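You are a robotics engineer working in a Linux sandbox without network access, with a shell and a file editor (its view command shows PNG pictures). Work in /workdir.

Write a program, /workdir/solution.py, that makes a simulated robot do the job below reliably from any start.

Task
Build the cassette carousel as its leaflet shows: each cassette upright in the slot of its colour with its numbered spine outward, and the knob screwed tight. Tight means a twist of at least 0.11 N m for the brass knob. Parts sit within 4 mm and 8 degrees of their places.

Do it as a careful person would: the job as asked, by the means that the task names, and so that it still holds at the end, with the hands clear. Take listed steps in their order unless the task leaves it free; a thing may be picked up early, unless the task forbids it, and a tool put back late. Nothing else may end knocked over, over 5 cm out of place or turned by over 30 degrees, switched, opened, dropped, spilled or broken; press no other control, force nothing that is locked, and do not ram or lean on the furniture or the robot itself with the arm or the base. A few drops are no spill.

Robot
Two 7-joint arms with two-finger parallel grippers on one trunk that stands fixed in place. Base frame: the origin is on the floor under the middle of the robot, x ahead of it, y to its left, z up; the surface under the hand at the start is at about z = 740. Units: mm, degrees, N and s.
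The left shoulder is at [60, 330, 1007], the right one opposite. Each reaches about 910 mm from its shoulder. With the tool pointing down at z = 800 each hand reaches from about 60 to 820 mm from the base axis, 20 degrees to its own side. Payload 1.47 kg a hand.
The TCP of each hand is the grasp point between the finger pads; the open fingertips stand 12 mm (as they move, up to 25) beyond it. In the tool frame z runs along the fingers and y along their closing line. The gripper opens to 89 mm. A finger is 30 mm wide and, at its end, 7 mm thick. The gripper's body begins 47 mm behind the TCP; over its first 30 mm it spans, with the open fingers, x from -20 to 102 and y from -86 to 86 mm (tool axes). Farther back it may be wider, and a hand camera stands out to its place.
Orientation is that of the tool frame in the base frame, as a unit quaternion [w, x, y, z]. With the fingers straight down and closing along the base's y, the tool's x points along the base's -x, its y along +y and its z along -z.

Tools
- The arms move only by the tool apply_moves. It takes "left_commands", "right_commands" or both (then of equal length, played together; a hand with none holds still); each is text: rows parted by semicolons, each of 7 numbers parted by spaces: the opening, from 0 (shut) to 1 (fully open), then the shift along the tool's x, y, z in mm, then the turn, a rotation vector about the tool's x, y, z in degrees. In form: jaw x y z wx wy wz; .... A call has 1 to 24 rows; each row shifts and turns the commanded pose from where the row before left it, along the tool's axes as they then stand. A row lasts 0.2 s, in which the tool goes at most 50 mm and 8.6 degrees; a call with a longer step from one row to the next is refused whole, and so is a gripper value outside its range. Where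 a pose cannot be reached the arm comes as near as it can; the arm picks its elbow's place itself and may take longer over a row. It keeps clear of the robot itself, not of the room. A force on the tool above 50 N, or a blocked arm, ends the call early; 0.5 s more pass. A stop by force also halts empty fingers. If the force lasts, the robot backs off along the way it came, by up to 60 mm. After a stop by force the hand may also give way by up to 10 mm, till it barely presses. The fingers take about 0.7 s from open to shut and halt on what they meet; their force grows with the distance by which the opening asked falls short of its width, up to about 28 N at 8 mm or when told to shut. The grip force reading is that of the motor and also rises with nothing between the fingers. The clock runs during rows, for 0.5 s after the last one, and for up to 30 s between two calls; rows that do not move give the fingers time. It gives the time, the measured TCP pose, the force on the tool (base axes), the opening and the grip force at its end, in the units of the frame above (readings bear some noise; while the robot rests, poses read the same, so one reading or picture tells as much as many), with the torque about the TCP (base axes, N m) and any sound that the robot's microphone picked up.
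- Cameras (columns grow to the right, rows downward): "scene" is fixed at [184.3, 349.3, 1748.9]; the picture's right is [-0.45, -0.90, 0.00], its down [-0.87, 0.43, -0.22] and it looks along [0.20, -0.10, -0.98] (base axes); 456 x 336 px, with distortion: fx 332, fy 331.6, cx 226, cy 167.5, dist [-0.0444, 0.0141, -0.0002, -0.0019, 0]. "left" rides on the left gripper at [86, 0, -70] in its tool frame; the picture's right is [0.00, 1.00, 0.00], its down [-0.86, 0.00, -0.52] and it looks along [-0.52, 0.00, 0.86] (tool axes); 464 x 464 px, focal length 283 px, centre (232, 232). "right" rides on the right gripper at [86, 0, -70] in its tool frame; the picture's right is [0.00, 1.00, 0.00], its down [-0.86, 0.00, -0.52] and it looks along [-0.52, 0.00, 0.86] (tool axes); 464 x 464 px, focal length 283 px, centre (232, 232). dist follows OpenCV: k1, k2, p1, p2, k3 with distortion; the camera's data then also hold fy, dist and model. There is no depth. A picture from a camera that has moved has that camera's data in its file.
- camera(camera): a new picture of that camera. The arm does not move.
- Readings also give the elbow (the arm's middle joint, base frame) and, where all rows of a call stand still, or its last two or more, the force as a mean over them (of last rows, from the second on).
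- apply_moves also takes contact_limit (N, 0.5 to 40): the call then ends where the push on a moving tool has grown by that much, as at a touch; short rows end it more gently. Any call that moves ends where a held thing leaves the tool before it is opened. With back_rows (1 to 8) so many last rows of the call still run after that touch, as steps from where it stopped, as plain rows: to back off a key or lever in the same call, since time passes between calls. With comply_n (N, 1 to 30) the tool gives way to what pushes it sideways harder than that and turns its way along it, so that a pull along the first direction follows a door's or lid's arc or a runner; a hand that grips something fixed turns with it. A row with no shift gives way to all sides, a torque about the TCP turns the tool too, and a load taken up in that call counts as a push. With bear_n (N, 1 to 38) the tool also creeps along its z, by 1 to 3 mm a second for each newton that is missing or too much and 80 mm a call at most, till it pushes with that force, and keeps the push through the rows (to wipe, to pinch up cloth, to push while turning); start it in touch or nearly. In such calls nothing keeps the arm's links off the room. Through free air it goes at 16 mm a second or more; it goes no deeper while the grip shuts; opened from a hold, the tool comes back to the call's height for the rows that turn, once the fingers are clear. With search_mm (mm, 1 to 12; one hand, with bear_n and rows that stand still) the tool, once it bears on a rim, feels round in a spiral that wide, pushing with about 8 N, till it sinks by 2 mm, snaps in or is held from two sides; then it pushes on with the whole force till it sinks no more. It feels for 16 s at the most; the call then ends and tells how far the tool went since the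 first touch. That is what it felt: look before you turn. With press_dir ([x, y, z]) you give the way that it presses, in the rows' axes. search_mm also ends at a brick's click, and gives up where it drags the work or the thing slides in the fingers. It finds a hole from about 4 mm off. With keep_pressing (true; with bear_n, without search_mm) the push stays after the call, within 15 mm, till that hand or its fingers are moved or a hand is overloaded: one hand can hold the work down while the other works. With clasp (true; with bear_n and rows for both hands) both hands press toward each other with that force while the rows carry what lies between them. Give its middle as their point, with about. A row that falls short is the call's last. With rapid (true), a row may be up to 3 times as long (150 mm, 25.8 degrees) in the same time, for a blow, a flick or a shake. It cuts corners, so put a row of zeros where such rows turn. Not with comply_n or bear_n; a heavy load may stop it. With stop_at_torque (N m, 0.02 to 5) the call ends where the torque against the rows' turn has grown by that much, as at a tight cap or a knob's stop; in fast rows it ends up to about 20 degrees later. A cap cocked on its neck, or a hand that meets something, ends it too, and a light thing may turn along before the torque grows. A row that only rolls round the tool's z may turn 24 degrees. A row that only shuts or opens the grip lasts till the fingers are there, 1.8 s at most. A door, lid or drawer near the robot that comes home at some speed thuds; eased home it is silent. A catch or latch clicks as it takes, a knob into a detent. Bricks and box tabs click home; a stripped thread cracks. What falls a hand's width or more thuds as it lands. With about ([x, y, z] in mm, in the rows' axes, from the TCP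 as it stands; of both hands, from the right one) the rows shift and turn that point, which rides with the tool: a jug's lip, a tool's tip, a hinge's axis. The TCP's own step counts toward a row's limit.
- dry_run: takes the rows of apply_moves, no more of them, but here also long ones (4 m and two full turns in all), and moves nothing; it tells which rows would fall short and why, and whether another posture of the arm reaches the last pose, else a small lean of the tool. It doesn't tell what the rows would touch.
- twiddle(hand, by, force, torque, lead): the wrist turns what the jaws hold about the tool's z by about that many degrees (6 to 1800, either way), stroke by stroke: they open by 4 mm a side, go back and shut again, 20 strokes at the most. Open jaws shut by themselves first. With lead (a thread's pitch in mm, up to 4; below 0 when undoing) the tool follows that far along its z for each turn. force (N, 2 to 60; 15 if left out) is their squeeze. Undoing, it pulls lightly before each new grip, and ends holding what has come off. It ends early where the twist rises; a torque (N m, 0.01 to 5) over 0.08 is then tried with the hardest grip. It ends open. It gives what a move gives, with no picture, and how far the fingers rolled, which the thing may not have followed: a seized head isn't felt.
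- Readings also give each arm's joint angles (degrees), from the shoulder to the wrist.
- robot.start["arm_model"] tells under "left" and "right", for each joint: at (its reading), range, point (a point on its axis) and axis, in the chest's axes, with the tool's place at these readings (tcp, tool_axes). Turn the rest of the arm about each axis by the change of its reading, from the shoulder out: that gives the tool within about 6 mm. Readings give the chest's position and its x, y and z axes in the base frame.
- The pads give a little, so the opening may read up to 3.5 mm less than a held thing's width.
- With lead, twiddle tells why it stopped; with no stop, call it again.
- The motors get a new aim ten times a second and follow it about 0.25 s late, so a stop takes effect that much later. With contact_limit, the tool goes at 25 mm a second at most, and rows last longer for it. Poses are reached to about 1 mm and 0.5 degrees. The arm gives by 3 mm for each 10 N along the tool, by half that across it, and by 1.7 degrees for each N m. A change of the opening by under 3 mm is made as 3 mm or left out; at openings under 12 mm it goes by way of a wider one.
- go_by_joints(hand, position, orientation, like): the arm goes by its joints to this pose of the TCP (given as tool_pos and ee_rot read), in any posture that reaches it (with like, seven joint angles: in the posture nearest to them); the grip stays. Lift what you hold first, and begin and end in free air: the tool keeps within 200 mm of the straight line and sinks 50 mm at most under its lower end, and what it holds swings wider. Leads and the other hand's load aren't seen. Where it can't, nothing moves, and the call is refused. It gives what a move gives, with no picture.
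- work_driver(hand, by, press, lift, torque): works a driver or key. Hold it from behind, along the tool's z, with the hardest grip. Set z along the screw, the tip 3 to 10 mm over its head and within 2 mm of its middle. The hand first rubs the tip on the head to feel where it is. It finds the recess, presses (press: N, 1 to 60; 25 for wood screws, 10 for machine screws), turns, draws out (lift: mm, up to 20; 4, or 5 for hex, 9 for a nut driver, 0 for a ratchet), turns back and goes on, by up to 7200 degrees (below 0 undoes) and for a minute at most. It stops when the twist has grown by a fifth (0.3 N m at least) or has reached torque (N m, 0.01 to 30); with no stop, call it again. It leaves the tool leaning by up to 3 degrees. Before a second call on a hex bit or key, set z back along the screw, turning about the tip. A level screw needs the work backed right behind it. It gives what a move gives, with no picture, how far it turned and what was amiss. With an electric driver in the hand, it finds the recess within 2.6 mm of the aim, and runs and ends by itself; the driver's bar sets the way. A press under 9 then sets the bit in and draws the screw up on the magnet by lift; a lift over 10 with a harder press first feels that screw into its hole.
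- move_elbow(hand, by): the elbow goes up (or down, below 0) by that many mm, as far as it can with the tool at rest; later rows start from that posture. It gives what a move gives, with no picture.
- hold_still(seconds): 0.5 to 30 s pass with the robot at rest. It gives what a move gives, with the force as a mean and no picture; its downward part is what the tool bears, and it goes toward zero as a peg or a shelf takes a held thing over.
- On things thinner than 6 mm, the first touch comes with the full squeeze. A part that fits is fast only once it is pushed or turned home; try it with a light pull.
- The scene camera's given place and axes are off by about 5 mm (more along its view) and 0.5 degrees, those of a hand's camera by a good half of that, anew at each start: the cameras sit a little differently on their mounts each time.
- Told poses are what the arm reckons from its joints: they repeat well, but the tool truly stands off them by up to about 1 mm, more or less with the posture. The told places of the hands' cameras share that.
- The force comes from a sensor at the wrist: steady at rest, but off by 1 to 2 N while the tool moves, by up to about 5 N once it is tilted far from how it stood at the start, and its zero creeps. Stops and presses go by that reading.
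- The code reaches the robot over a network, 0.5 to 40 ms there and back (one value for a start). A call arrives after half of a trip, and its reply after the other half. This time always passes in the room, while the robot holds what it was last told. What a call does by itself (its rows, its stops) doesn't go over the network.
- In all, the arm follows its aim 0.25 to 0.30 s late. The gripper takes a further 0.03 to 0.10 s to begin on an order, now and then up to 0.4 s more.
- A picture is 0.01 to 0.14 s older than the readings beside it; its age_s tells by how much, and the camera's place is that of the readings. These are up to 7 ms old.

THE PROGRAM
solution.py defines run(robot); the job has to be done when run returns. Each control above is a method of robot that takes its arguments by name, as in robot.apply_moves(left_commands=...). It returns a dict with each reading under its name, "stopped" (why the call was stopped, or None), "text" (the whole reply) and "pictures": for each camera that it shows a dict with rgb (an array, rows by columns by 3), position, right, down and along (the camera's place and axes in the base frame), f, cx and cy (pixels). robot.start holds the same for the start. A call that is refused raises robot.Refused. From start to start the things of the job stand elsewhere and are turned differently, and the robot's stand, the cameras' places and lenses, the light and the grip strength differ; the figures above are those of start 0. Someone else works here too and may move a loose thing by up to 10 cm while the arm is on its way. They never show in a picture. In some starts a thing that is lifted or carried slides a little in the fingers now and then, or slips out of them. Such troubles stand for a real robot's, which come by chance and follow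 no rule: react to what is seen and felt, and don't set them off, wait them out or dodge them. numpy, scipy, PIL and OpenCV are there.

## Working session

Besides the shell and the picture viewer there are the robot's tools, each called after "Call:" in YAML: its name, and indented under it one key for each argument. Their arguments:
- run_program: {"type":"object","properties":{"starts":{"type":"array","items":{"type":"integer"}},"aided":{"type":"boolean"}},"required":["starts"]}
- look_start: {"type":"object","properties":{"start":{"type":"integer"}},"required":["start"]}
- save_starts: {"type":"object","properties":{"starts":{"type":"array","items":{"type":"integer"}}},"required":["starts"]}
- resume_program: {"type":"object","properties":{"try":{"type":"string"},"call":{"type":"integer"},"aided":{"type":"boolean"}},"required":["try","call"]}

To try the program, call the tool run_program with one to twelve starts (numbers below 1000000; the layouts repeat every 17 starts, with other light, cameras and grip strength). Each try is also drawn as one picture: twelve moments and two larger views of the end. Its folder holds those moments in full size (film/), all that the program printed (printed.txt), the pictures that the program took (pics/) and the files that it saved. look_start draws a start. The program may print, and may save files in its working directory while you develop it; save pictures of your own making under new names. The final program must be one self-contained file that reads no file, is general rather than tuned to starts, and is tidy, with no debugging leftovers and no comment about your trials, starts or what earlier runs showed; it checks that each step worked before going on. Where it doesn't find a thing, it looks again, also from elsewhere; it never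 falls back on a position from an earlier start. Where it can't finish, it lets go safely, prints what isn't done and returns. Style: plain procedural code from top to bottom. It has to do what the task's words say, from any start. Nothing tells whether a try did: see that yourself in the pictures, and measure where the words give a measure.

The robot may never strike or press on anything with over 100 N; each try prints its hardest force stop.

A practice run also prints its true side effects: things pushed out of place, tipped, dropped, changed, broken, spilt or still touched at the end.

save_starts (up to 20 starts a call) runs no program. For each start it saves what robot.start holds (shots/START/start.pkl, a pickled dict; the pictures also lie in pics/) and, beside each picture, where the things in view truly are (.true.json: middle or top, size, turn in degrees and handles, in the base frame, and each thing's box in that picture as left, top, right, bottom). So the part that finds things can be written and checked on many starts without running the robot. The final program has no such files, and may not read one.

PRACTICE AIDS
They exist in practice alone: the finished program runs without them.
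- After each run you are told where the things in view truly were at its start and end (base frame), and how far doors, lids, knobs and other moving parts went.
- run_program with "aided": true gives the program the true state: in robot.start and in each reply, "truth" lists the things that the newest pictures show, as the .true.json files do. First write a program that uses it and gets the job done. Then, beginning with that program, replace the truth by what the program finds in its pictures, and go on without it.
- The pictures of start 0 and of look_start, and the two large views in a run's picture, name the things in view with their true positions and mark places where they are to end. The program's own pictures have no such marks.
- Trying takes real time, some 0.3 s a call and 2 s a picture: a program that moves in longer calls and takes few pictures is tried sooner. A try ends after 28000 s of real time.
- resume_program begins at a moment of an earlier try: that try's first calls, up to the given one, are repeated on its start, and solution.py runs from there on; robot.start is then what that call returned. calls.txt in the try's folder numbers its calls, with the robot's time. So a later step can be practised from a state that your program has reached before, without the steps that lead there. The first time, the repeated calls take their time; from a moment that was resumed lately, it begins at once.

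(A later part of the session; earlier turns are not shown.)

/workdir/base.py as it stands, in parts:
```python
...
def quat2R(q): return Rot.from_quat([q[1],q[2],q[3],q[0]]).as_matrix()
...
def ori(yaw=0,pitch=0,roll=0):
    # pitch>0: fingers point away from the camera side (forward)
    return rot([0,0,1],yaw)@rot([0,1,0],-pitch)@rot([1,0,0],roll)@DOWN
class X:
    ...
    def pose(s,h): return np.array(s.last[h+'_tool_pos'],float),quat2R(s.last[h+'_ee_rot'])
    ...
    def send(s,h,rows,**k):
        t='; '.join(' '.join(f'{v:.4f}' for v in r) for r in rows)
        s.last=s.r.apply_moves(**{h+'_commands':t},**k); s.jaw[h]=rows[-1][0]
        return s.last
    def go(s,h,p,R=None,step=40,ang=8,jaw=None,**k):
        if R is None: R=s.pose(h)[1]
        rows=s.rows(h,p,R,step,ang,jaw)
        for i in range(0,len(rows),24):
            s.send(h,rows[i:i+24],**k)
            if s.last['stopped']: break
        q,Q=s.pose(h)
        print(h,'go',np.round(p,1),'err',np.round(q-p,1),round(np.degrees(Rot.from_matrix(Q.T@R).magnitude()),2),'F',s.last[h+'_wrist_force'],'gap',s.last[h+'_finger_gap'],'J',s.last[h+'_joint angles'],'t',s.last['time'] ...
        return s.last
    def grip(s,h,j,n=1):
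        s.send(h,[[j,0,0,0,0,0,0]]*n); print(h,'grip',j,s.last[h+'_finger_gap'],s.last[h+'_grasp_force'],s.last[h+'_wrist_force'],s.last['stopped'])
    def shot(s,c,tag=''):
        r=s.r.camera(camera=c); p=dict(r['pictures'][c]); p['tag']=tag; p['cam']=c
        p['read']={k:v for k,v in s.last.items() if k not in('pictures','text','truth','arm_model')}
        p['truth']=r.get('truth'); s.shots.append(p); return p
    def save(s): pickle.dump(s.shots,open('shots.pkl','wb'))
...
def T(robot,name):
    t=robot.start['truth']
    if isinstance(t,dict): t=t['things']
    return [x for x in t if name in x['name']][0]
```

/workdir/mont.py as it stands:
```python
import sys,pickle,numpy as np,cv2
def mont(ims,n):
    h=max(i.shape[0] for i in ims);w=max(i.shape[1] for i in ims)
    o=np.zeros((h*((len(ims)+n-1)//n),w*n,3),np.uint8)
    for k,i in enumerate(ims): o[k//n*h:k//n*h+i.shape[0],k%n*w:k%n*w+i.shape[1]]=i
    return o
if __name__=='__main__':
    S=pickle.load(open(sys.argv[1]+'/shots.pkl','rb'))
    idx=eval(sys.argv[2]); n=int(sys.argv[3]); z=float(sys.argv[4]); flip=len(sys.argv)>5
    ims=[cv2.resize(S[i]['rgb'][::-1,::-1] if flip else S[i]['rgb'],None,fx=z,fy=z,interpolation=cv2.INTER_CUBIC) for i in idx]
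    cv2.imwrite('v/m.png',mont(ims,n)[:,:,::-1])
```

```bash
cd /workdir; cat > ov1.py <<'E'
import pickle,numpy as np,cv2
from base import quat2R
from mont import mont
S=pickle.load(open('runs/005_start8/shots.pkl','rb'))
def rect(s,h,plane):
    p=np.array(s['read'][h+'_tool_pos']);R=quat2R(s['read'][h+'_ee_rot'])
    u,v=np.meshgrid(np.arange(-130,130,.5),np.arange(-260,50,.5))
    P=p+u[...,None]*R[:,plane]+v[...,None]*R[:,2]
    d=P-s['position']; z=d@s['along']
    im=cv2.remap(s['rgb'],(s['cx']+s['f']*(d@s['right'])/z-.5).astype('f4'),(s['cy']+s['f']*(d@s['down'])/z-.5).astype('f4'),cv2.INTER_CUBIC)
    im=(255*(im/255.)**.6).astype('u1')
    for a in range(-120,130,20):
        for b in range(-260,50,20): cv2.circle(im,((a+130)*2,(b+260)*2),1,(255,0,0) if a and b else (0,255,0),-1)
    return im
cv2.imwrite('v/m.png',mont([rect(S[1],'right',0),rect(S[2],'right',1),rect(S[3],'right',1),rect(S[6],'left',0),rect(S[7],'left',1),rect(S[4],'right',1)],3)[:,:,::-1])
E
python3 ov1.py
```

```text
(no output)
```

View /workdir/v/m.png

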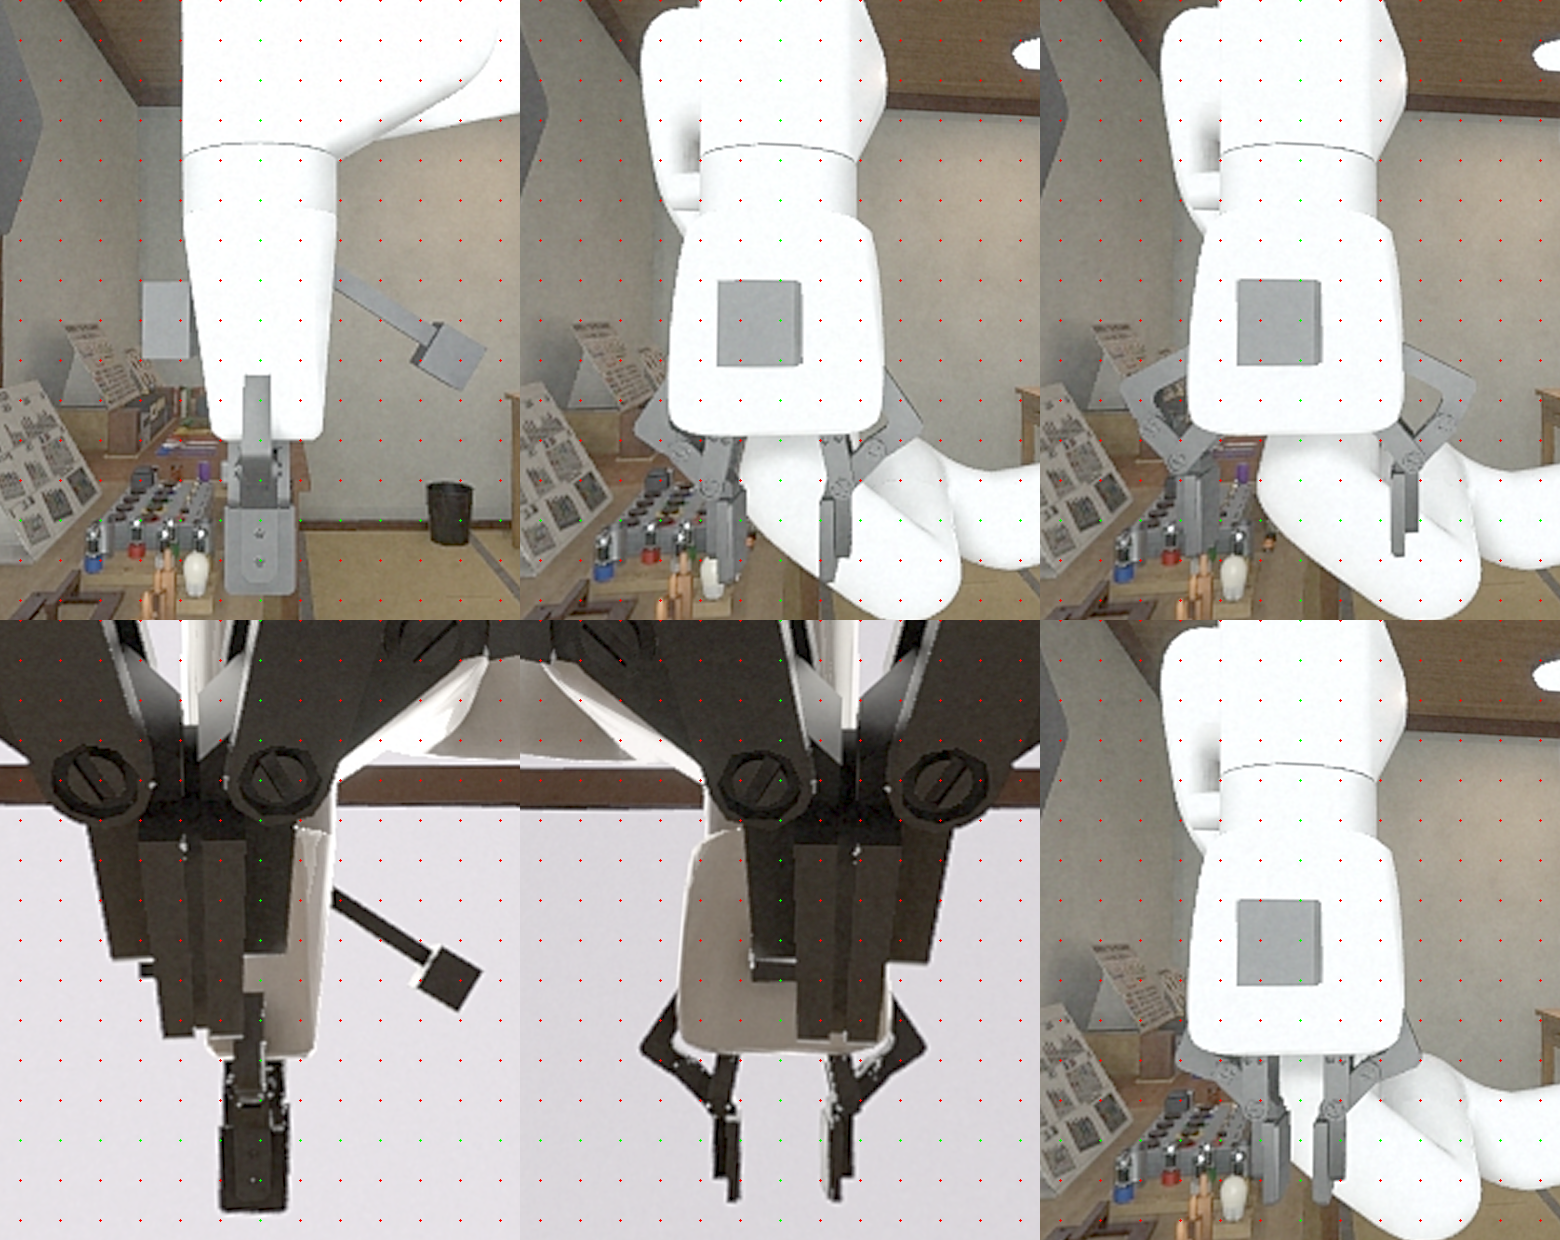

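```bash
cd /workdir; cat > m2.py <<'E'
import pickle,numpy as np,cv2
from mont import mont
from base import quat2R
S=[pickle.load(open(f'shots/{i}/start.pkl','rb')) for i in range(17)]
ims=[]
for h in('left','right'):
  for i,s in enumerate(S):
    p=s['pictures'][h];R=quat2R(s[h+'_ee_rot'])
    if i<6: print(h,i,np.round(R.T@(p['position']-s[h+'_tool_pos']),1),np.round(R.T@p['right'],4),np.round(R.T@p['along'],4),p['f'],p['cx'],p['cy'])
for i in (1,2,3,4,5,6):
    for h in('left','right'): ims.append(cv2.resize(S[i]['pictures'][h]['rgb'][::-1,::-1],None,fx=.8,fy=.8,interpolation=cv2.INTER_AREA))
cv2.imwrite('v/m.png',mont(ims,4)[:,:,::-1])
E
python3 m2.py
```

```text
left 0 [ 86.5   0.7 -71.4] [ 0.0018  1.     -0.001 ] [-0.5162  0.0018  0.8565] 282.6 232.0 232.0
left 1 [ 86.6   0.9 -71.2] [5.e-04 1.e+00 0.e+00] [-5.183e-01  3.000e-04  8.552e-01] 282.6 232.0 232.0
left 2 [ 86.5   0.4 -71. ] [-4.e-04  1.e+00 -9.e-04] [-5.174e-01  5.000e-04  8.558e-01] 282.6 232.0 232.0
left 3 [ 86.6   0.7 -71.5] [ 0.0015  1.     -0.0018] [-0.517   0.0022  0.856 ] 282.6 232.0 232.0
left 4 [ 86.3   0.8 -71.1] [-6.e-04  1.e+00 -1.e-03] [-5.184e-01  5.000e-04  8.552e-01] 282.6 232.0 232.0
left 5 [ 86.7   0.9 -71.3] [-7.e-04  1.e+00  9.e-04] [-0.5166 -0.0012  0.8562] 282.6 232.0 232.0
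right 0 [ 85.3  -0.7 -71. ] [ 0.001   1.     -0.0011] [-0.5161  0.0015  0.8565] 282.6 232.0 232.0
right 1 [ 85.3  -0.8 -71.5] [1.7e-03 1.0e+00 2.0e-04] [-5.179e-01  7.000e-04  8.554e-01] 282.6 232.0 232.0
right 2 [ 85.3  -0.5 -71.1] [-5.e-04  1.e+00  1.e-04] [-5.163e-01 -4.000e-04  8.564e-01] 282.6 232.0 232.0
right 3 [ 85.3  -0.4 -71.1] [-6.e-04  1.e+00 -5.e-04] [-5.180e-01  1.000e-04  8.554e-01] 282.6 232.0 232.0
right 4 [ 85.5  -0.8 -71.1] [1.e-03 1.e+00 3.e-04] [-5.179e-01  3.000e-04  8.554e-01] 282.6 232.0 232.0
right 5 [ 85.5  -0.6 -71.1] [-0.0011  1.      0.002 ] [-0.5166 -0.0023  0.8562] 282.6 232.0 232.0
```

View /workdir/v/m.png

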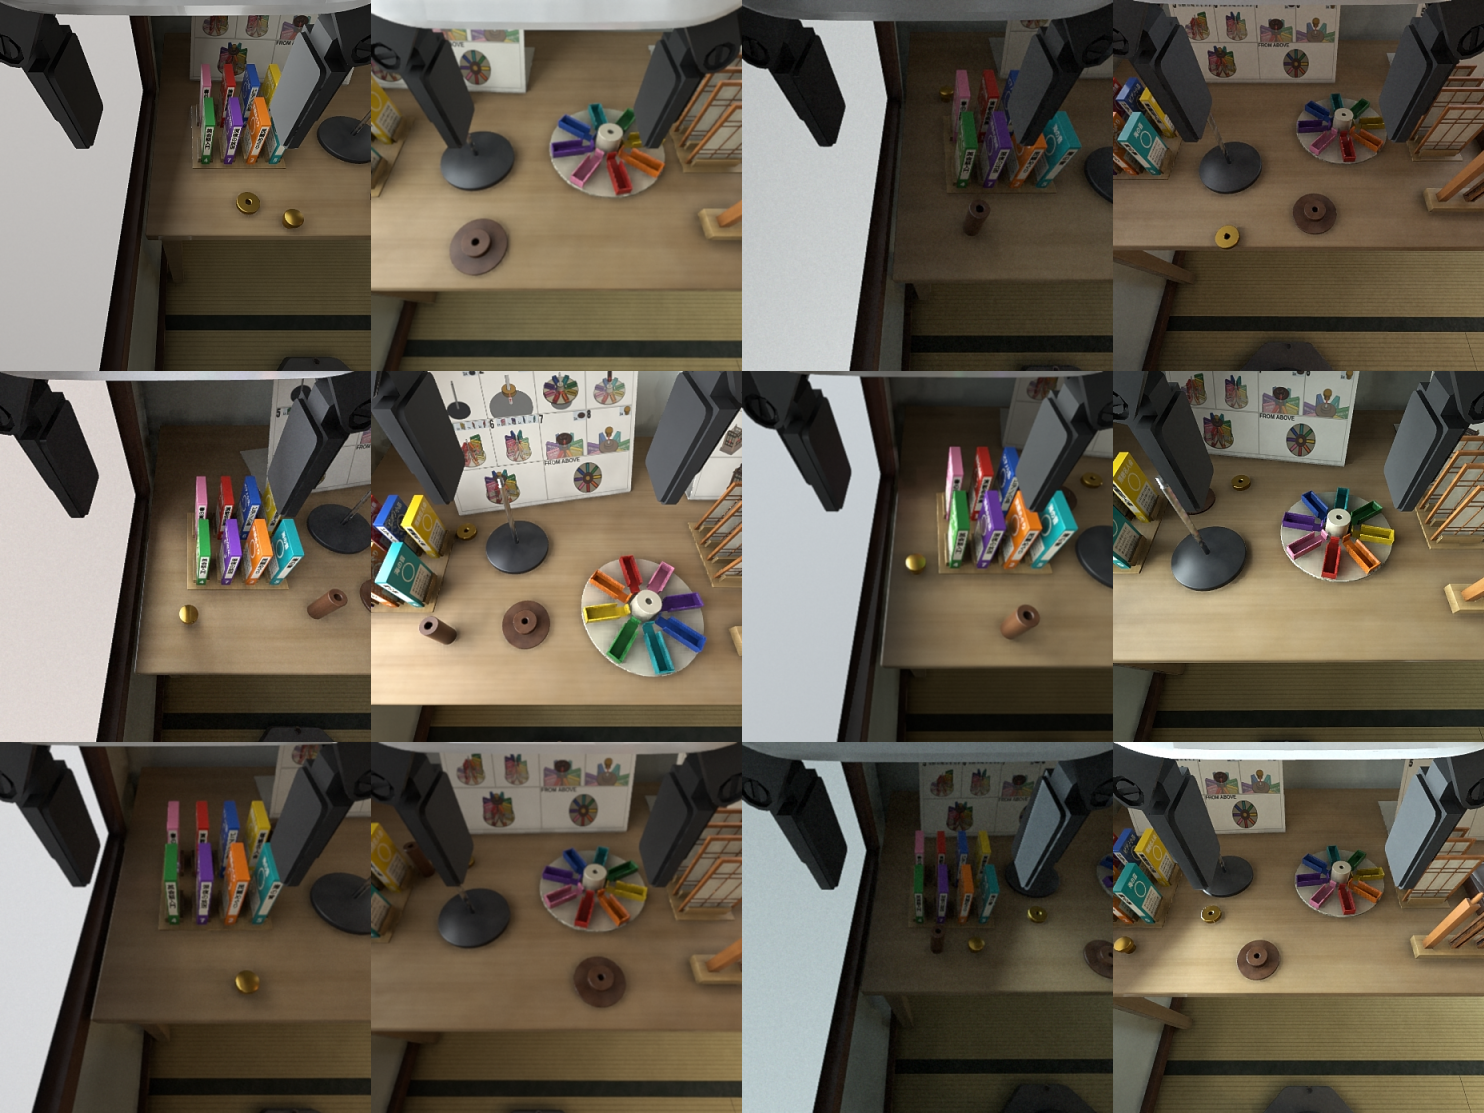

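```bash
cd /workdir; cat >> base.py <<'E'
def tr(x,*names):
    t=x.r.camera(camera='scene')['truth']
    if isinstance(t,dict): t=t['things']
    o=[[a for a in t if n in a['name']][0] for n in names]
    for a in o: print('   TRUE',a['name'],a['centre'],a['yaw'],a['tilt'],a['foot_top_z'])
    return o
def extra(r):
    import re
    return [l for l in r['text'].split('\n') if not re.match(r'(left_|right_|chest|time|left j|right j)',l)]
E
cat > e4.py <<'E'
def run(robot):
    x=X(robot)
    C=lambda n: np.array(T(robot,n)['centre'])
    x.go('right',[400,-200,1050])
    f=C('foot'); b=C('bearing')
    R=ori(-30,0)
    x.go('left',[330,100,1000],R)
    for j in (1,.75,.6,.45,.2):
        x.go('left',[330,100,775],R,jaw=j); x.grip('left',j)
        r=x.go('left',[330,100,745],R,step=3,contact_limit=3); print(extra(r))
    x.go('left',[330,100,900],R,jaw=.7)
    x.go('left',[b[0],b[1],900],R)
    x.go('left',[b[0],b[1],765],R)
    x.grip('left',0); x.shot('left','held bearing')
    x.go('left',[b[0],b[1],980],R); tr(x,'bearing')
    x.go('left',[f[0],f[1],980],R); x.shot('left','bearing over')
    x.go('left',[f[0],f[1],955],R); x.shot('left','bearing over'); tr(x,'bearing')
    r=x.go('left',[f[0],f[1],882],R,step=5,contact_limit=4); print(extra(r)); tr(x,'bearing')
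    x.grip('left',.7); print(extra(x.last)); tr(x,'bearing','foot')
    x.go('left',[f[0],f[1],1000],R); x.shot('left','bearing on')
    p=C('platter')
    x.go('right',[400,-350,1050])
    R=ori(-65,35)
    x.go('left',[p[0],p[1],1000],R)
    a=R@np.array([0,0,1.])
    g=np.array([p[0],p[1],776])-12*a
    x.go('left',g-60*a,R); x.shot('left','pre platter')
    x.go('left',g,R,step=10,contact_limit=5)
    x.grip('left',0); x.shot('left','held platter')
    x.go('left',g+[0,0,200],R); tr(x,'platter'); print(robot.hold_still(seconds=.5)['text'])
    d=f-p; d[2]=0
    x.go('left',g+d+[0,0,200],R); x.shot('left','platter over'); tr(x,'platter')
    r=x.go('left',g+d+[0,0,150],R,step=5,contact_limit=4); print(extra(r)); tr(x,'platter')
    if not r['stopped']:
        r=x.go('left',g+d+[0,0,10],R,step=5,contact_limit=4); print(extra(r)); tr(x,'platter','bearing','foot')
        x.shot('left','platter on')
        x.grip('left',.7); print(extra(x.last)); tr(x,'platter')
        x.go('left',x.pose('left')[0]-60*a,R)
        x.go('left',x.pose('left')[0]+[0,0,150],R); x.shot('left','platter on')
    x.save()
E
cat base.py e4.py > solution.py
```

```text
(no output)
```

Call:
run_program:
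  starts: [7]
  aided: true

```text
start 7: the program ran to its end; ended at 56 s after 50 calls; force stops 0; side effects: none; picture: runs/006_start7/film.png
truly, at the start (base frame, mm): carousel foot middle [485.0, 109.0, 831.0], turned -112.0 degrees; brass bearing middle [280.0, 338.0, 745.0], turned -163.0 degrees; carousel platter middle [476.0, -118.0, 763.0], turned -84.0 degrees; red cassette case middle [502.0, 348.0, 798.0], turned -90.0 degrees; orange cassette case middle [398.0, 302.0, 798.0], turned -90.0 degrees; yellow cassette case middle [502.0, 256.0, 798.0], turned -90.0 degrees; green cassette case middle [398.0, 394.0, 798.0], turned -90.0 degrees; teal cassette case middle [398.0, 256.0, 798.0], turned -90.0 degrees; blue cassette case middle [502.0, 302.0, 798.0], turned -90.0 degrees; purple cassette case middle [398.0, 348.0, 798.0], turned -90.0 degrees; pink cassette case middle [502.0, 394.0, 798.0], turned -90.0 degrees; carousel column middle [237.0, 180.0, 776.0], turned -180.0 degrees; carousel crown middle [282.0, -79.0, 750.0], turned -36.0 degrees; brass knob middle [322.0, 208.0, 755.0], turned -115.0 degrees; carousel leaflet middle [740.0, 123.0, 873.0], turned -88.0 degrees; paper panel middle [503.0, -350.0, 811.0], turned -90.0 degrees
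truly, at the end (base frame, mm): carousel foot middle [485.0, 109.0, 831.0], turned -112.0 degrees; carousel platter middle [477.0, -123.0, 763.0], turned -84.0 degrees; carousel crown middle [282.0, -79.0, 750.0], turned -36.0 degrees; paper panel middle [423.0, -350.0, 811.0], turned -90.0 degrees; paper panel middle [467.0, -350.0, 811.0], turned -90.0 degrees; lantern post middle [305.0, -369.0, 828.0], turned 90.0 degrees; lantern post middle [305.0, -317.0, 828.0], turned -90.0 degrees; paper panel middle [503.0, -350.0, 811.0], turned -90.0 degrees; lantern post middle [305.0, -421.0, 828.0], turned 0.0 degrees; paper panel middle [543.0, -350.0, 811.0], turned -90.0 degrees; lantern post middle [305.0, -473.0, 828.0], turned -90.0 degrees; carousel leaflet middle [740.0, 123.0, 873.0], turned -88.0 degrees; lantern base middle [455.0, -530.0, 764.0], turned -90.0 degrees; brass post cap middle [335.0, -595.0, 753.0], turned 90.0 degrees; brass post cap middle [275.0, -575.0, 753.0], turned 90.0 degrees; lantern leaflet middle [734.0, -530.0, 873.0], turned -90.0 degrees
.1, 47.3, 87.6, 143.0] t 39.9 None
right go [ 400 -350 1050] err [ 0.  -0.6  0. ] 0.11 F [-0.1, 0.0, -0.1] gap 88.8 J [17.8, -28.6, -16.8, 129.0, -8.0, 78.6, -175.5] t 41.4 None
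left go [ 476. -118. 1000.] err [-0.3 -0.1 -0.2] 0.39 F [-0.3, 0.5, -0.3] gap 62.0 J [-63.2, -45.3, 88.5, 110.8, 79.5, 58.9, 112.8] t 43.4 None
left go [458.5 -80.6 835. ] err [-0.1  0.3 -0.2] 0.29 F [-0.1, 0.4, -0.4] gap 62.0 J [-68.4, -50.2, 105.2, 124.0, 103.1, 49.7, 90.8] t 44.9 None
left go [ 473.1 -111.8  785.8] err [-0.2 -0.2 -0.4] 0.36 F [-0.3, 0.4, -0.3] gap 62.0 J [-75.5, -57.7, 113.5, 116.2, 110.3, 48.7, 89.9] t 47.9 None
left grip 0 42.0 27.8 [-1.4, 1.0, 8.0] None
left go [ 473.1 -111.8  985.8] err [ -1.2   0.2 -62.1] 0.2 F [-0.7, 0.7, -0.3] gap 0.0 J [-65.6, -46.5, 97.3, 116.6, 88.4, 52.0, 104.4] t 51.1 stopped in row 4 (left hand): the held thing left the tool; the commanded pose is now the measured one
   TRUE carousel platter [477.0, -123.0, 763.0] -84.0 0 [740.0, 786.0]
time: 52.2
left_tool_pos: [471.9, -111.6, 923.5]
left_ee_rot: [0.254, 0.514, 0.803, -0.162]
left_wrist_force: [-0.3, 0.8, -0.2]
left_mean force: [-0.28, 0.66, -0.26]
left_torque: [-0.11, -0.04, 0.0]
left_finger_gap: 0.0
left_grasp_force: 22.6
left_joint angles: [-65.6, -46.5, 97.3, 116.6, 88.6, 52.1, 104.2]
left_elbow: [18.0, 111.0, 1204.0]
right_tool_pos: [400.0, -350.1, 1050.0]
right_ee_rot: [0.001, 0.0, 1.0, 0.0]
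right_wrist_force: [0.0, -0.2, 0.0]
right_mean force: [0.17, -0.07, 0.08]
right_torque: [0.01, -0.01, -0.01]
right_finger_gap: 88.8
right_grasp_force: 0.1
right_joint angles: [17.7, -28.6, -16.6, 129.0, -8.0, 78.6, -175.4]
right_elbow: [-27.1, -374.1, 1287.9]
chest position: [-0.2, 0.0, 1006.9]
chest axes: [[1.0, 0.0, 0.0], [0.0, 1.0, 0.0], [0.0, 0.0, 1.0]]
left go [482.1 115.2 985.8] err [-1.2  1.  -0.2] 0.23 F [0.2, 0.4, 0.0] gap 0.0 J [-55.8, -36.8, 62.5, 134.6, 73.0, 65.9, 86.5] t 53.9 None
   TRUE carousel platter [477.0, -123.0, 763.0] -84.0 0 [740.0, 786.0]
left go [482.1 115.2 935.8] err [ 0.6 -0.2 13.4] 0.11 F [-0.6, 1.0, 0.1] gap 0.0 J [-57.9, -33.7, 68.3, 136.9, 75.8, 60.2, 82.9] t 56.4 stopped in row 9 (left hand): the force on the tool changed by as much as was asked; the commanded pose now lies on the row's line, as far along as the tool got
["stopped in row 9 (left hand): the force on the tool changed by as much as was asked; the commanded pose now lies on the row's line, as far along as the tool got"]
   TRUE carousel platter [477.0, -123.0, 763.0] -84.0 0 [740.0, 786.0]
```

```bash
cd /workdir; cut -c1-230 runs/006_start7/printed.txt | sed -e 's/J \[[^]]*\]//' | head -80
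```

```text
right go [ 400 -200 1050] err [-1.3 -0.5  0.3] 0.16 F [0.1, -0.2, -0.3] gap 88.8  t 1.8 None
left go [ 330  100 1000] err [ 0.3 -0.5  0.4] 0.37 F [0.1, 0.2, -0.2] gap 88.8  t 3.9 None
left go [330 100 775] err [-0.3 -0.2 -0.8] 0.49 F [0.1, 0.0, 0.0] gap 88.8  t 5.7 None
left grip 1 88.8 0.1 [0.0, 0.1, 0.0] None
left go [330 100 745] err [0.  0.  7.3] 0.36 F [0.4, 0.4, 0.4] gap 88.8  t 8.9 stopped in row 10 (left hand): the force on the tool changed by as much as was asked; the commanded pos
["stopped in row 10 (left hand): the force on the tool changed by as much as was asked; the commanded pose now lies on the row's line, as far along as the tool got"]
left go [330 100 775] err [ 0.2 -0.1 -0.1] 0.2 F [0.1, -0.1, -0.1] gap 66.8  t 10.2 None
left grip 0.75 66.8 0.0 [0.3, 0.1, -0.2] None
left go [330 100 745] err [ 0.3 -1.  14.6] 0.16 F [0.1, 0.5, 0.6] gap 66.8  t 12.9 stopped in row 7 (left hand): the force on the tool changed by as much as was asked; the commanded 
["stopped in row 7 (left hand): the force on the tool changed by as much as was asked; the commanded pose now lies on the row's line, as far along as the tool got"]
left go [330 100 775] err [-0.5  0.1 -0.4] 0.16 F [0.1, 0.1, -0.4] gap 53.6  t 14.4 None
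left grip 0.6 53.6 0.0 [-0.1, 0.2, -0.4] None
left go [330 100 745] err [ 0.1  0.3 17.5] 0.16 F [0.1, -0.3, 0.4] gap 53.6  t 16.9 stopped in row 6 (left hand): the force on the tool changed by as much as was asked; the commanded
["stopped in row 6 (left hand): the force on the tool changed by as much as was asked; the commanded pose now lies on the row's line, as far along as the tool got"]
left go [330 100 775] err [ 0.2  0.5 -0.6] 0.34 F [-0.1, 0.3, -0.2] gap 39.6  t 18.2 None
left grip 0.45 39.6 0.1 [0.0, 0.2, -0.2] None
left go [330 100 745] err [ 0.4 -0.8 19.2] 0.34 F [0.0, 0.1, 0.3] gap 39.6  t 20.6 stopped in row 6 (left hand): the force on the tool changed by as much as was asked; the commanded 
["stopped in row 6 (left hand): the force on the tool changed by as much as was asked; the commanded pose now lies on the row's line, as far along as the tool got"]
left go [330 100 775] err [-0.6  0.1 -0.1] 0.27 F [0.0, 0.1, -0.2] gap 17.6  t 21.9 None
left grip 0.2 17.6 0.0 [-0.3, 0.2, -0.3] None
left go [330 100 745] err [-0.5  0.1 20.3] 0.27 F [0.2, -0.1, 0.1] gap 17.6  t 24.3 stopped in row 5 (left hand): the force on the tool changed by as much as was asked; the commanded
["stopped in row 5 (left hand): the force on the tool changed by as much as was asked; the commanded pose now lies on the row's line, as far along as the tool got"]
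left go [330 100 900] err [1.  0.3 0.5] 0.31 F [0.4, 0.4, -0.2] gap 62.8  t 25.6 None
left go [280. 338. 900.] err [-3.3 -0.5 -0.3] 0.43 F [0.0, 0.2, -0.6] gap 62.8  t 27.6 None
left go [280. 338. 765.] err [-0.5 -0.2  0.5] 0.71 F [0.1, 0.3, 0.0] gap 62.8  t 29.4 None
left grip 0 41.6 27.5 [0.1, 0.3, -0.2] None
left go [280. 338. 980.] err [  0.3   0.3 -96.7] 0.38 F [0.2, -0.1, 0.1] gap 0.0  t 32.4 stopped in row 4 (left hand): the held thing left the tool; the commanded pose is now the mea
   TRUE brass bearing [280.0, 336.0, 745.0] -165.0 0 [740.0, 751.0]
left go [485. 109. 980.] err [ 0.2 -0.1  0.4] 0.26 F [0.3, 0.2, -0.3] gap 0.0  t 35.4 None
left go [485. 109. 955.] err [-0.7 -0.8 -0.3] 0.38 F [0.4, 0.1, -0.8] gap 0.0  t 36.1 None
   TRUE brass bearing [280.0, 336.0, 745.0] -165.0 0 [740.0, 751.0]
left go [485. 109. 882.] err [-0.7  0.6 64.1] 0.38 F [-0.2, 0.3, 0.7] gap 0.0  t 37.5 stopped in row 4 (left hand): the force on the tool changed by as much as was asked; the command
["stopped in row 4 (left hand): the force on the tool changed by as much as was asked; the commanded pose now lies on the row's line, as far along as the tool got"]
   TRUE brass bearing [280.0, 336.0, 745.0] -165.0 0 [740.0, 751.0]
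left grip 0.7 62.0 0.1 [0.2, 0.5, -0.3] None
[]
   TRUE brass bearing [280.0, 336.0, 745.0] -165.0 0 [740.0, 751.0]
   TRUE carousel foot [485.0, 109.0, 831.0] -112.0 0 [740.0, 922.0]
left go [ 485.  109. 1000.] err [-0.1  0.1  0.4] 0.48 F [0.1, 0.2, -0.3] gap 62.0  t 39.9 None
right go [ 400 -350 1050] err [ 0.  -0.6  0. ] 0.11 F [-0.1, 0.0, -0.1] gap 88.8  t 41.4 None
left go [ 476. -118. 1000.] err [-0.3 -0.1 -0.2] 0.39 F [-0.3, 0.5, -0.3] gap 62.0  t 43.4 None
left go [458.5 -80.6 835. ] err [-0.1  0.3 -0.2] 0.29 F [-0.1, 0.4, -0.4] gap 62.0  t 44.9 None
left go [ 473.1 -111.8  785.8] err [-0.2 -0.2 -0.4] 0.36 F [-0.3, 0.4, -0.3] gap 62.0  t 47.9 None
left grip 0 42.0 27.8 [-1.4, 1.0, 8.0] None
left go [ 473.1 -111.8  985.8] err [ -1.2   0.2 -62.1] 0.2 F [-0.7, 0.7, -0.3] gap 0.0  t 51.1 stopped in row 4 (left hand): the held thing left the tool; the commanded pose is now t
   TRUE carousel platter [477.0, -123.0, 763.0] -84.0 0 [740.0, 786.0]
time: 52.2
left_tool_pos: [471.9, -111.6, 923.5]
left_ee_rot: [0.254, 0.514, 0.803, -0.162]
left_wrist_force: [-0.3, 0.8, -0.2]
left_mean force: [-0.28, 0.66, -0.26]
left_torque: [-0.11, -0.04, 0.0]
left_finger_gap: 0.0
left_grasp_force: 22.6
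left_joint angles: [-65.6, -46.5, 97.3, 116.6, 88.6, 52.1, 104.2]
left_elbow: [18.0, 111.0, 1204.0]
right_tool_pos: [400.0, -350.1, 1050.0]
right_ee_rot: [0.001, 0.0, 1.0, 0.0]
right_wrist_force: [0.0, -0.2, 0.0]
right_mean force: [0.17, -0.07, 0.08]
right_torque: [0.01, -0.01, -0.01]
right_finger_gap: 88.8
right_grasp_force: 0.1
right_joint angles: [17.7, -28.6, -16.6, 129.0, -8.0, 78.6, -175.4]
right_elbow: [-27.1, -374.1, 1287.9]
chest position: [-0.2, 0.0, 1006.9]
chest axes: [[1.0, 0.0, 0.0], [0.0, 1.0, 0.0], [0.0, 0.0, 1.0]]
left go [482.1 115.2 985.8] err [-1.2  1.  -0.2] 0.23 F [0.2, 0.4, 0.0] gap 0.0  t 53.9 None
   TRUE carousel platter [477.0, -123.0, 763.0] -84.0 0 [740.0, 786.0]
left go [482.1 115.2 935.8] err [ 0.6 -0.2 13.4] 0.11 F [-0.6, 1.0, 0.1] gap 0.0  t 56.4 stopped in row 9 (left hand): the force on the tool changed by as much as was asked; the comma
["stopped in row 9 (left hand): the force on the tool changed by as much as was asked; the commanded pose now lies on the row's line, as far along as the tool got"]
   TRUE carousel platter [477.0, -123.0, 763.0] -84.0 0 [740.0, 786.0]
```

```bash
cd /workdir; python3 mont.py runs/006_start7 "[0,4,5]" 3 1.1 f
```

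```text
(no output)
```

View /workdir/v/m.png

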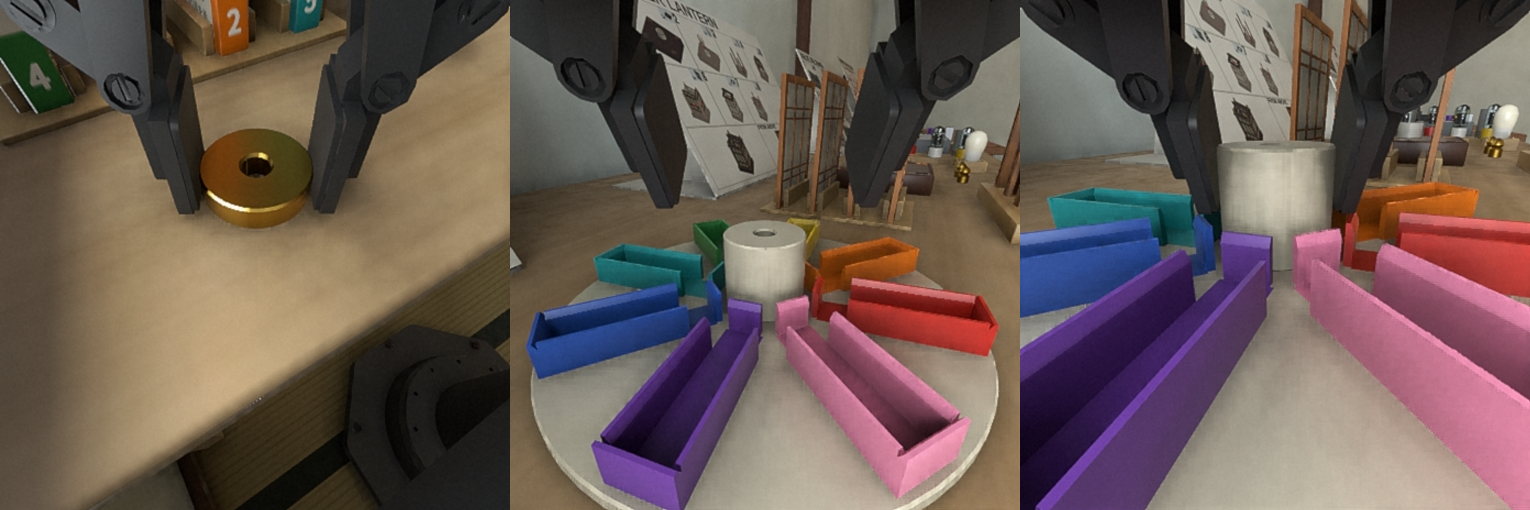

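```bash
cd /workdir; sed -i "s/,'J',s.last\[h+'_joint angles'\],'t',s.last\['time'\],s.last\['stopped'\])/,'J',[int(v) for v in s.last[h+'_joint angles']],(s.last['stopped'] or '')[:70])/" base.py; cat > e5.py <<'E'
def run(robot):
    x=X(robot)
    C=lambda n: np.array(T(robot,n)['centre'])
    x.go('right',[400,-300,1050])
    f=C('foot'); b=C('bearing')
    R=ori(-30,0)
    x.go('left',[b[0],b[1],1000],R,jaw=.7)
    x.go('left',[b[0],b[1],790],R)
    x.go('left',[b[0],b[1],765],R,step=10)
    x.grip('left',0)
    for z in (768,772,780,800):
        x.go('left',[b[0],b[1],z],R,step=2); tr(x,'bearing'); x.shot('left')
    x.go('left',[b[0],b[1],980],R,step=15); tr(x,'bearing')
    if x.last['left_finger_gap']<20: x.save(); return
    x.go('left',[f[0],f[1],980],R); x.shot('left','bearing over')
    x.go('left',[f[0],f[1],955],R); x.shot('left','bearing over'); tr(x,'bearing')
    r=x.go('left',[f[0],f[1],882],R,step=5,contact_limit=4); tr(x,'bearing')
    x.grip('left',.7); print(extra(x.last)); tr(x,'bearing','foot')
    x.go('left',[f[0],f[1],1000],R); x.shot('left','bearing on')
    x.save()
E
cat base.py e5.py > solution.py
```

```text
(no output)
```

Call:
run_program:
  starts: [7,24]
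  aided: true

```text
start 7: the program ran to its end; ended at 19 s after 19 calls; force stops 0; side effects: none; picture: runs/007_start7/film.png
truly, at the start (base frame, mm): carousel foot middle [485.0, 109.0, 831.0], turned -112.0 degrees; brass bearing middle [280.0, 338.0, 745.0], turned -163.0 degrees; carousel platter middle [476.0, -118.0, 763.0], turned -84.0 degrees; red cassette case middle [502.0, 348.0, 798.0], turned -90.0 degrees; orange cassette case middle [398.0, 302.0, 798.0], turned -90.0 degrees; yellow cassette case middle [502.0, 256.0, 798.0], turned -90.0 degrees; green cassette case middle [398.0, 394.0, 798.0], turned -90.0 degrees; teal cassette case middle [398.0, 256.0, 798.0], turned -90.0 degrees; blue cassette case middle [502.0, 302.0, 798.0], turned -90.0 degrees; purple cassette case middle [398.0, 348.0, 798.0], turned -90.0 degrees; pink cassette case middle [502.0, 394.0, 798.0], turned -90.0 degrees; carousel column middle [237.0, 180.0, 776.0], turned -180.0 degrees; carousel crown middle [282.0, -79.0, 750.0], turned -36.0 degrees; brass knob middle [322.0, 208.0, 755.0], turned -115.0 degrees; carousel leaflet middle [740.0, 123.0, 873.0], turned -88.0 degrees; paper panel middle [503.0, -350.0, 811.0], turned -90.0 degrees
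truly, at the end (base frame, mm): carousel foot middle [485.0, 109.0, 831.0], turned -112.0 degrees; brass bearing middle [256.0, 398.0, 745.0], turned -161.0 degrees; carousel platter middle [476.0, -118.0, 763.0], turned -84.0 degrees; red cassette case middle [502.0, 348.0, 798.0], turned -90.0 degrees; orange cassette case middle [398.0, 302.0, 798.0], turned -90.0 degrees; green cassette case middle [398.0, 394.0, 798.0], turned -90.0 degrees; teal cassette case middle [398.0, 256.0, 798.0], turned -90.0 degrees; purple cassette case middle [398.0, 348.0, 798.0], turned -90.0 degrees; pink cassette case middle [502.0, 394.0, 798.0], turned -90.0 degrees; carousel column middle [237.0, 180.0, 776.0], turned -180.0 degrees; carousel crown middle [282.0, -79.0, 750.0], turned -36.0 degrees; brass knob middle [322.0, 208.0, 755.0], turned -115.0 degrees; paper panel middle [423.0, -350.0, 811.0], turned -90.0 degrees; lantern post middle [305.0, -317.0, 828.0], turned -90.0 degrees; paper panel middle [467.0, -350.0, 811.0], turned -90.0 degrees; lantern post middle [305.0, -369.0, 828.0], turned 90.0 degrees
right go [ 400 -300 1050] err [-0.6 -0.3 -0.2] 0.11 F [0.3, -0.1, 0.1] gap 88.8 J [7, -27, -2, 129, 0, 77, -174] 
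left go [ 280.  338. 1000.] err [-0.3 -0.1 -0.3] 0.25 F [0.0, 0.1, -0.1] gap 62.0 J [-42, -62, 26, 151, 23, 88, 120] 
left go [280. 338. 790.] err [ 0.  -0.9 -0.3] 0.21 F [0.1, 0.3, -0.1] gap 62.0 J [-24, -33, 33, 177, 31, 35, 127] 
left go [280. 338. 765.] err [-0.1  0.1  0.7] 0.26 F [0.1, -0.1, 0.0] gap 62.0 J [-24, -23, 33, 177, 31, 25, 128] 
left grip 0 0.0 21.6 [0.0, 0.1, -0.1] None
left go [280. 338. 768.] err [-0.1 -0.2  0. ] 0.49 F [0.1, -0.2, 0.2] gap 0.0 J [-24, -24, 34, 177, 31, 26, 129] 
   TRUE brass bearing [256.0, 398.0, 745.0] -161.0 0 [740.0, 751.0]
left go [280. 338. 772.] err [-0.1  0.5 -0.1] 0.35 F [0.2, 0.2, -0.1] gap 0.0 J [-24, -26, 32, 177, 30, 28, 128] 
   TRUE brass bearing [256.0, 398.0, 745.0] -161.0 0 [740.0, 751.0]
left go [280. 338. 780.] err [ 0.9  0.1 -0.3] 0.35 F [0.1, 0.2, -0.2] gap 0.0 J [-23, -29, 32, 177, 30, 31, 128] 
   TRUE brass bearing [256.0, 398.0, 745.0] -161.0 0 [740.0, 751.0]
left go [280. 338. 800.] err [-0.7 -1.  -0.7] 0.4 F [-0.1, -0.1, -0.3] gap 0.0 J [-22, -36, 30, 177, 28, 38, 130] 
   TRUE brass bearing [256.0, 398.0, 745.0] -161.0 0 [740.0, 751.0]
left go [280. 338. 980.] err [0.7 0.3 0.6] 0.41 F [-0.3, 0.6, 0.0] gap 0.0 J [-27, -56, 18, 155, 15, 81, 130] 
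   TRUE brass bearing [256.0, 398.0, 745.0] -161.0 0 [740.0, 751.0]

start 24: the program ran to its end; ended at 25 s after 30 calls; force stops 0; side effects: none; picture: runs/007_start24/film.png
truly, at the start (base frame, mm): carousel foot middle [485.0, 109.0, 831.0], turned -112.0 degrees; brass bearing middle [280.0, 338.0, 745.0], turned -163.0 degrees; carousel platter middle [476.0, -118.0, 763.0], turned -84.0 degrees; red cassette case middle [502.0, 348.0, 798.0], turned -90.0 degrees; orange cassette case middle [398.0, 302.0, 798.0], turned -90.0 degrees; yellow cassette case middle [502.0, 256.0, 798.0], turned -90.0 degrees; green cassette case middle [398.0, 394.0, 798.0], turned -90.0 degrees; teal cassette case middle [398.0, 256.0, 798.0], turned -90.0 degrees; blue cassette case middle [502.0, 302.0, 798.0], turned -90.0 degrees; purple cassette case middle [398.0, 348.0, 798.0], turned -90.0 degrees; pink cassette case middle [502.0, 394.0, 798.0], turned -90.0 degrees; carousel column middle [237.0, 180.0, 776.0], turned -180.0 degrees; carousel crown middle [282.0, -78.0, 750.0], turned -36.0 degrees; brass knob middle [322.0, 208.0, 755.0], turned -115.0 degrees; carousel leaflet middle [740.0, 124.0, 873.0], turned -88.0 degrees
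truly, at the end (base frame, mm): carousel foot middle [485.0, 109.0, 831.0], turned -112.0 degrees; brass bearing middle [485.0, 109.0, 913.0], turned -163.0 degrees; carousel platter middle [476.0, -118.0, 763.0], turned -84.0 degrees; red cassette case middle [502.0, 348.0, 798.0], turned -90.0 degrees; orange cassette case middle [398.0, 302.0, 798.0], turned -90.0 degrees; yellow cassette case middle [502.0, 256.0, 798.0], turned -90.0 degrees; green cassette case middle [398.0, 394.0, 798.0], turned -90.0 degrees; teal cassette case middle [398.0, 256.0, 798.0], turned -90.0 degrees; blue cassette case middle [502.0, 302.0, 798.0], turned -90.0 degrees; purple cassette case middle [398.0, 348.0, 798.0], turned -90.0 degrees; pink cassette case middle [502.0, 394.0, 798.0], turned -90.0 degrees; carousel crown middle [282.0, -78.0, 750.0], turned -36.0 degrees; paper panel middle [423.0, -350.0, 811.0], turned -90.0 degrees; lantern post middle [305.0, -317.0, 828.0], turned -90.0 degrees; paper panel middle [467.0, -350.0, 811.0], turned -90.0 degrees; lantern post middle [305.0, -369.0, 828.0], turned 90.0 degrees
right go [ 400 -300 1050] err [-0.8 -0.3 -0.7] 0.0 F [0.0, 0.7, -0.5] gap 88.7 J [26, -28, -17, 129, -8, 78, -166] 
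left go [ 280.  338. 1000.] err [-0.6  0.1 -0.6] 0.21 F [-0.3, 0.3, 0.2] gap 62.1 J [-42, -62, 26, 151, 23, 88, 119] 
left go [280. 338. 790.] err [-0.4  0.   0.2] 0.16 F [0.0, 0.0, -0.2] gap 62.1 J [-25, -33, 34, 177, 31, 36, 127] 
left go [280. 338. 765.] err [0.3 0.3 0.3] 0.02 F [0.1, 0.0, 0.1] gap 62.1 J [-22, -23, 31, 177, 28, 24, 130] 
left grip 0 41.7 27.8 [0.3, 0.3, 0.1] None
left go [280. 338. 768.] err [ 0.7 -0.1 -0.4] 0.02 F [0.0, 0.1, -1.2] gap 41.7 J [-22, -23, 31, 177, 28, 25, 130] 
   TRUE brass bearing [281.0, 338.0, 748.0] -163.0 0 [742.0, 753.0]
left go [280. 338. 772.] err [0.3 0.1 0.5] 0.02 F [0.0, 0.1, -1.0] gap 41.7 J [-22, -26, 30, 177, 28, 27, 130] 
   TRUE brass bearing [281.0, 338.0, 753.0] -163.0 0 [747.0, 759.0]
left go [280. 338. 780.] err [-1.3  0.5 -0.4] 0.02 F [0.0, 0.1, -1.1] gap 41.7 J [-21, -29, 30, 177, 28, 31, 130] 
   TRUE brass bearing [279.0, 338.0, 760.0] -163.0 0 [755.0, 766.0]
left go [280. 338. 800.] err [ 0.6 -0.2  0.8] 0.02 F [0.0, -0.1, -1.1] gap 41.7 J [-21, -36, 28, 176, 26, 38, 130] 
   TRUE brass bearing [281.0, 337.0, 781.0] -163.0 0 [776.0, 787.0]
left go [280. 338. 980.] err [-1.3 -0.4 -0.1] 0.02 F [-0.2, 0.0, -1.1] gap 41.7 J [-26, -57, 17, 155, 15, 80, 131] 
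   TRUE brass bearing [279.0, 337.0, 960.0] -163.0 0 [955.0, 966.0]
left go [485. 109. 980.] err [ 1.2  0.7 -0.4] 0.25 F [0.4, 0.2, -0.8] gap 41.7 J [-87, -3, 114, 113, 3, 65, 175] 
left go [485. 109. 955.] err [-0.4 -0.2 -1.3] 0.25 F [0.0, -0.1, -1.3] gap 41.7 J [-87, -6, 113, 116, 6, 61, 173] 
   TRUE brass bearing [485.0, 109.0, 934.0] -163.0 0 [928.0, 940.0]
left go [485. 109. 882.] err [-0.2  0.4 50.9] 0.23 F [1.1, -0.3, -1.8] gap 41.7 J [-88, -8, 113, 118, 9, 58, 170] stopped in row 6 (left hand): the force on the tool changed by as much
   TRUE brass bearing [485.0, 109.0, 913.0] -163.0 1 [907.0, 919.0]
left grip 0.7 62.1 0.0 [0.1, -0.1, 0.2] None
[]
   TRUE brass bearing [485.0, 109.0, 913.0] -163.0 1 [907.0, 919.0]
   TRUE carousel foot [485.0, 109.0, 831.0] -112.0 0 [740.0, 922.0]
left go [ 485.  109. 1000.] err [-0.1  0.1  0.1] 0.36 F [0.1, -0.1, 0.1] gap 62.1 J [-82, -1, 109, 110, 1, 68, 176]
```

```bash
cd /workdir; cat > e6.py <<'E'
def run(robot):
    x=X(robot)
    C=lambda n: np.array(T(robot,n)['centre'])
    x.go('right',[400,-300,1050])
    f=C('foot'); b=C('bearing')
    R=ori(-40,45)
    x.go('left',[f[0],f[1],1000],R)
    x.go('left',[f[0]+30,f[1]-25,945],R); x.shot('left','tip')
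    x.go('left',[f[0]+30,f[1]-25,930],ori(-40,59)); x.shot('left','tip')
    x.go('left',[f[0],f[1],1000],R)
    R=ori(-40,0)
    x.go('left',[f[0],f[1],1000],R)
    o=[]
    for k in range(12):
        x.send('left',[[1,.3 if k<8 else -.3,0,0,0,0,0]]); o.append(np.round(R.T@(x.pose('left')[0]-[f[0],f[1],1000]),1).tolist())
    print(o)
    x.go('left',[b[0],b[1],1000],R,jaw=.7)
    x.go('left',[b[0],b[1],790],R)
    x.go('left',[b[0],b[1],765],R,step=10)
    x.grip('left',0)
    x.go('left',[b[0],b[1],980],R); tr(x,'bearing')
    if x.last['left_finger_gap']<20: x.save(); return
    x.go('left',[f[0]+1,f[1]+1,980],R)
    x.go('left',[f[0]+1,f[1]+1,955],R)
    r=x.go('left',[f[0]+1,f[1]+1,882],R,step=5,contact_limit=3); tr(x,'bearing')
    r=x.send('left',[[0,0,0,0,0,0,0]]*5,bear_n=4,search_mm=3); print(r['stopped'],extra(r),r['left_tool_pos'],r['left_wrist_force'],r['time']); tr(x,'bearing','foot')
    p=x.pose('left')[0]
    if p[2]>884: r=x.go('left',[p[0],p[1],882],R,step=5,contact_limit=3); tr(x,'bearing')
    x.grip('left',.7); print(extra(x.last)); tr(x,'bearing','foot')
    x.go('left',[f[0],f[1],1000],R); x.shot('left','bearing on');print(extra(x.last))
    x.save()
E
cat base.py e6.py > solution.py
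```

```text
(no output)
```

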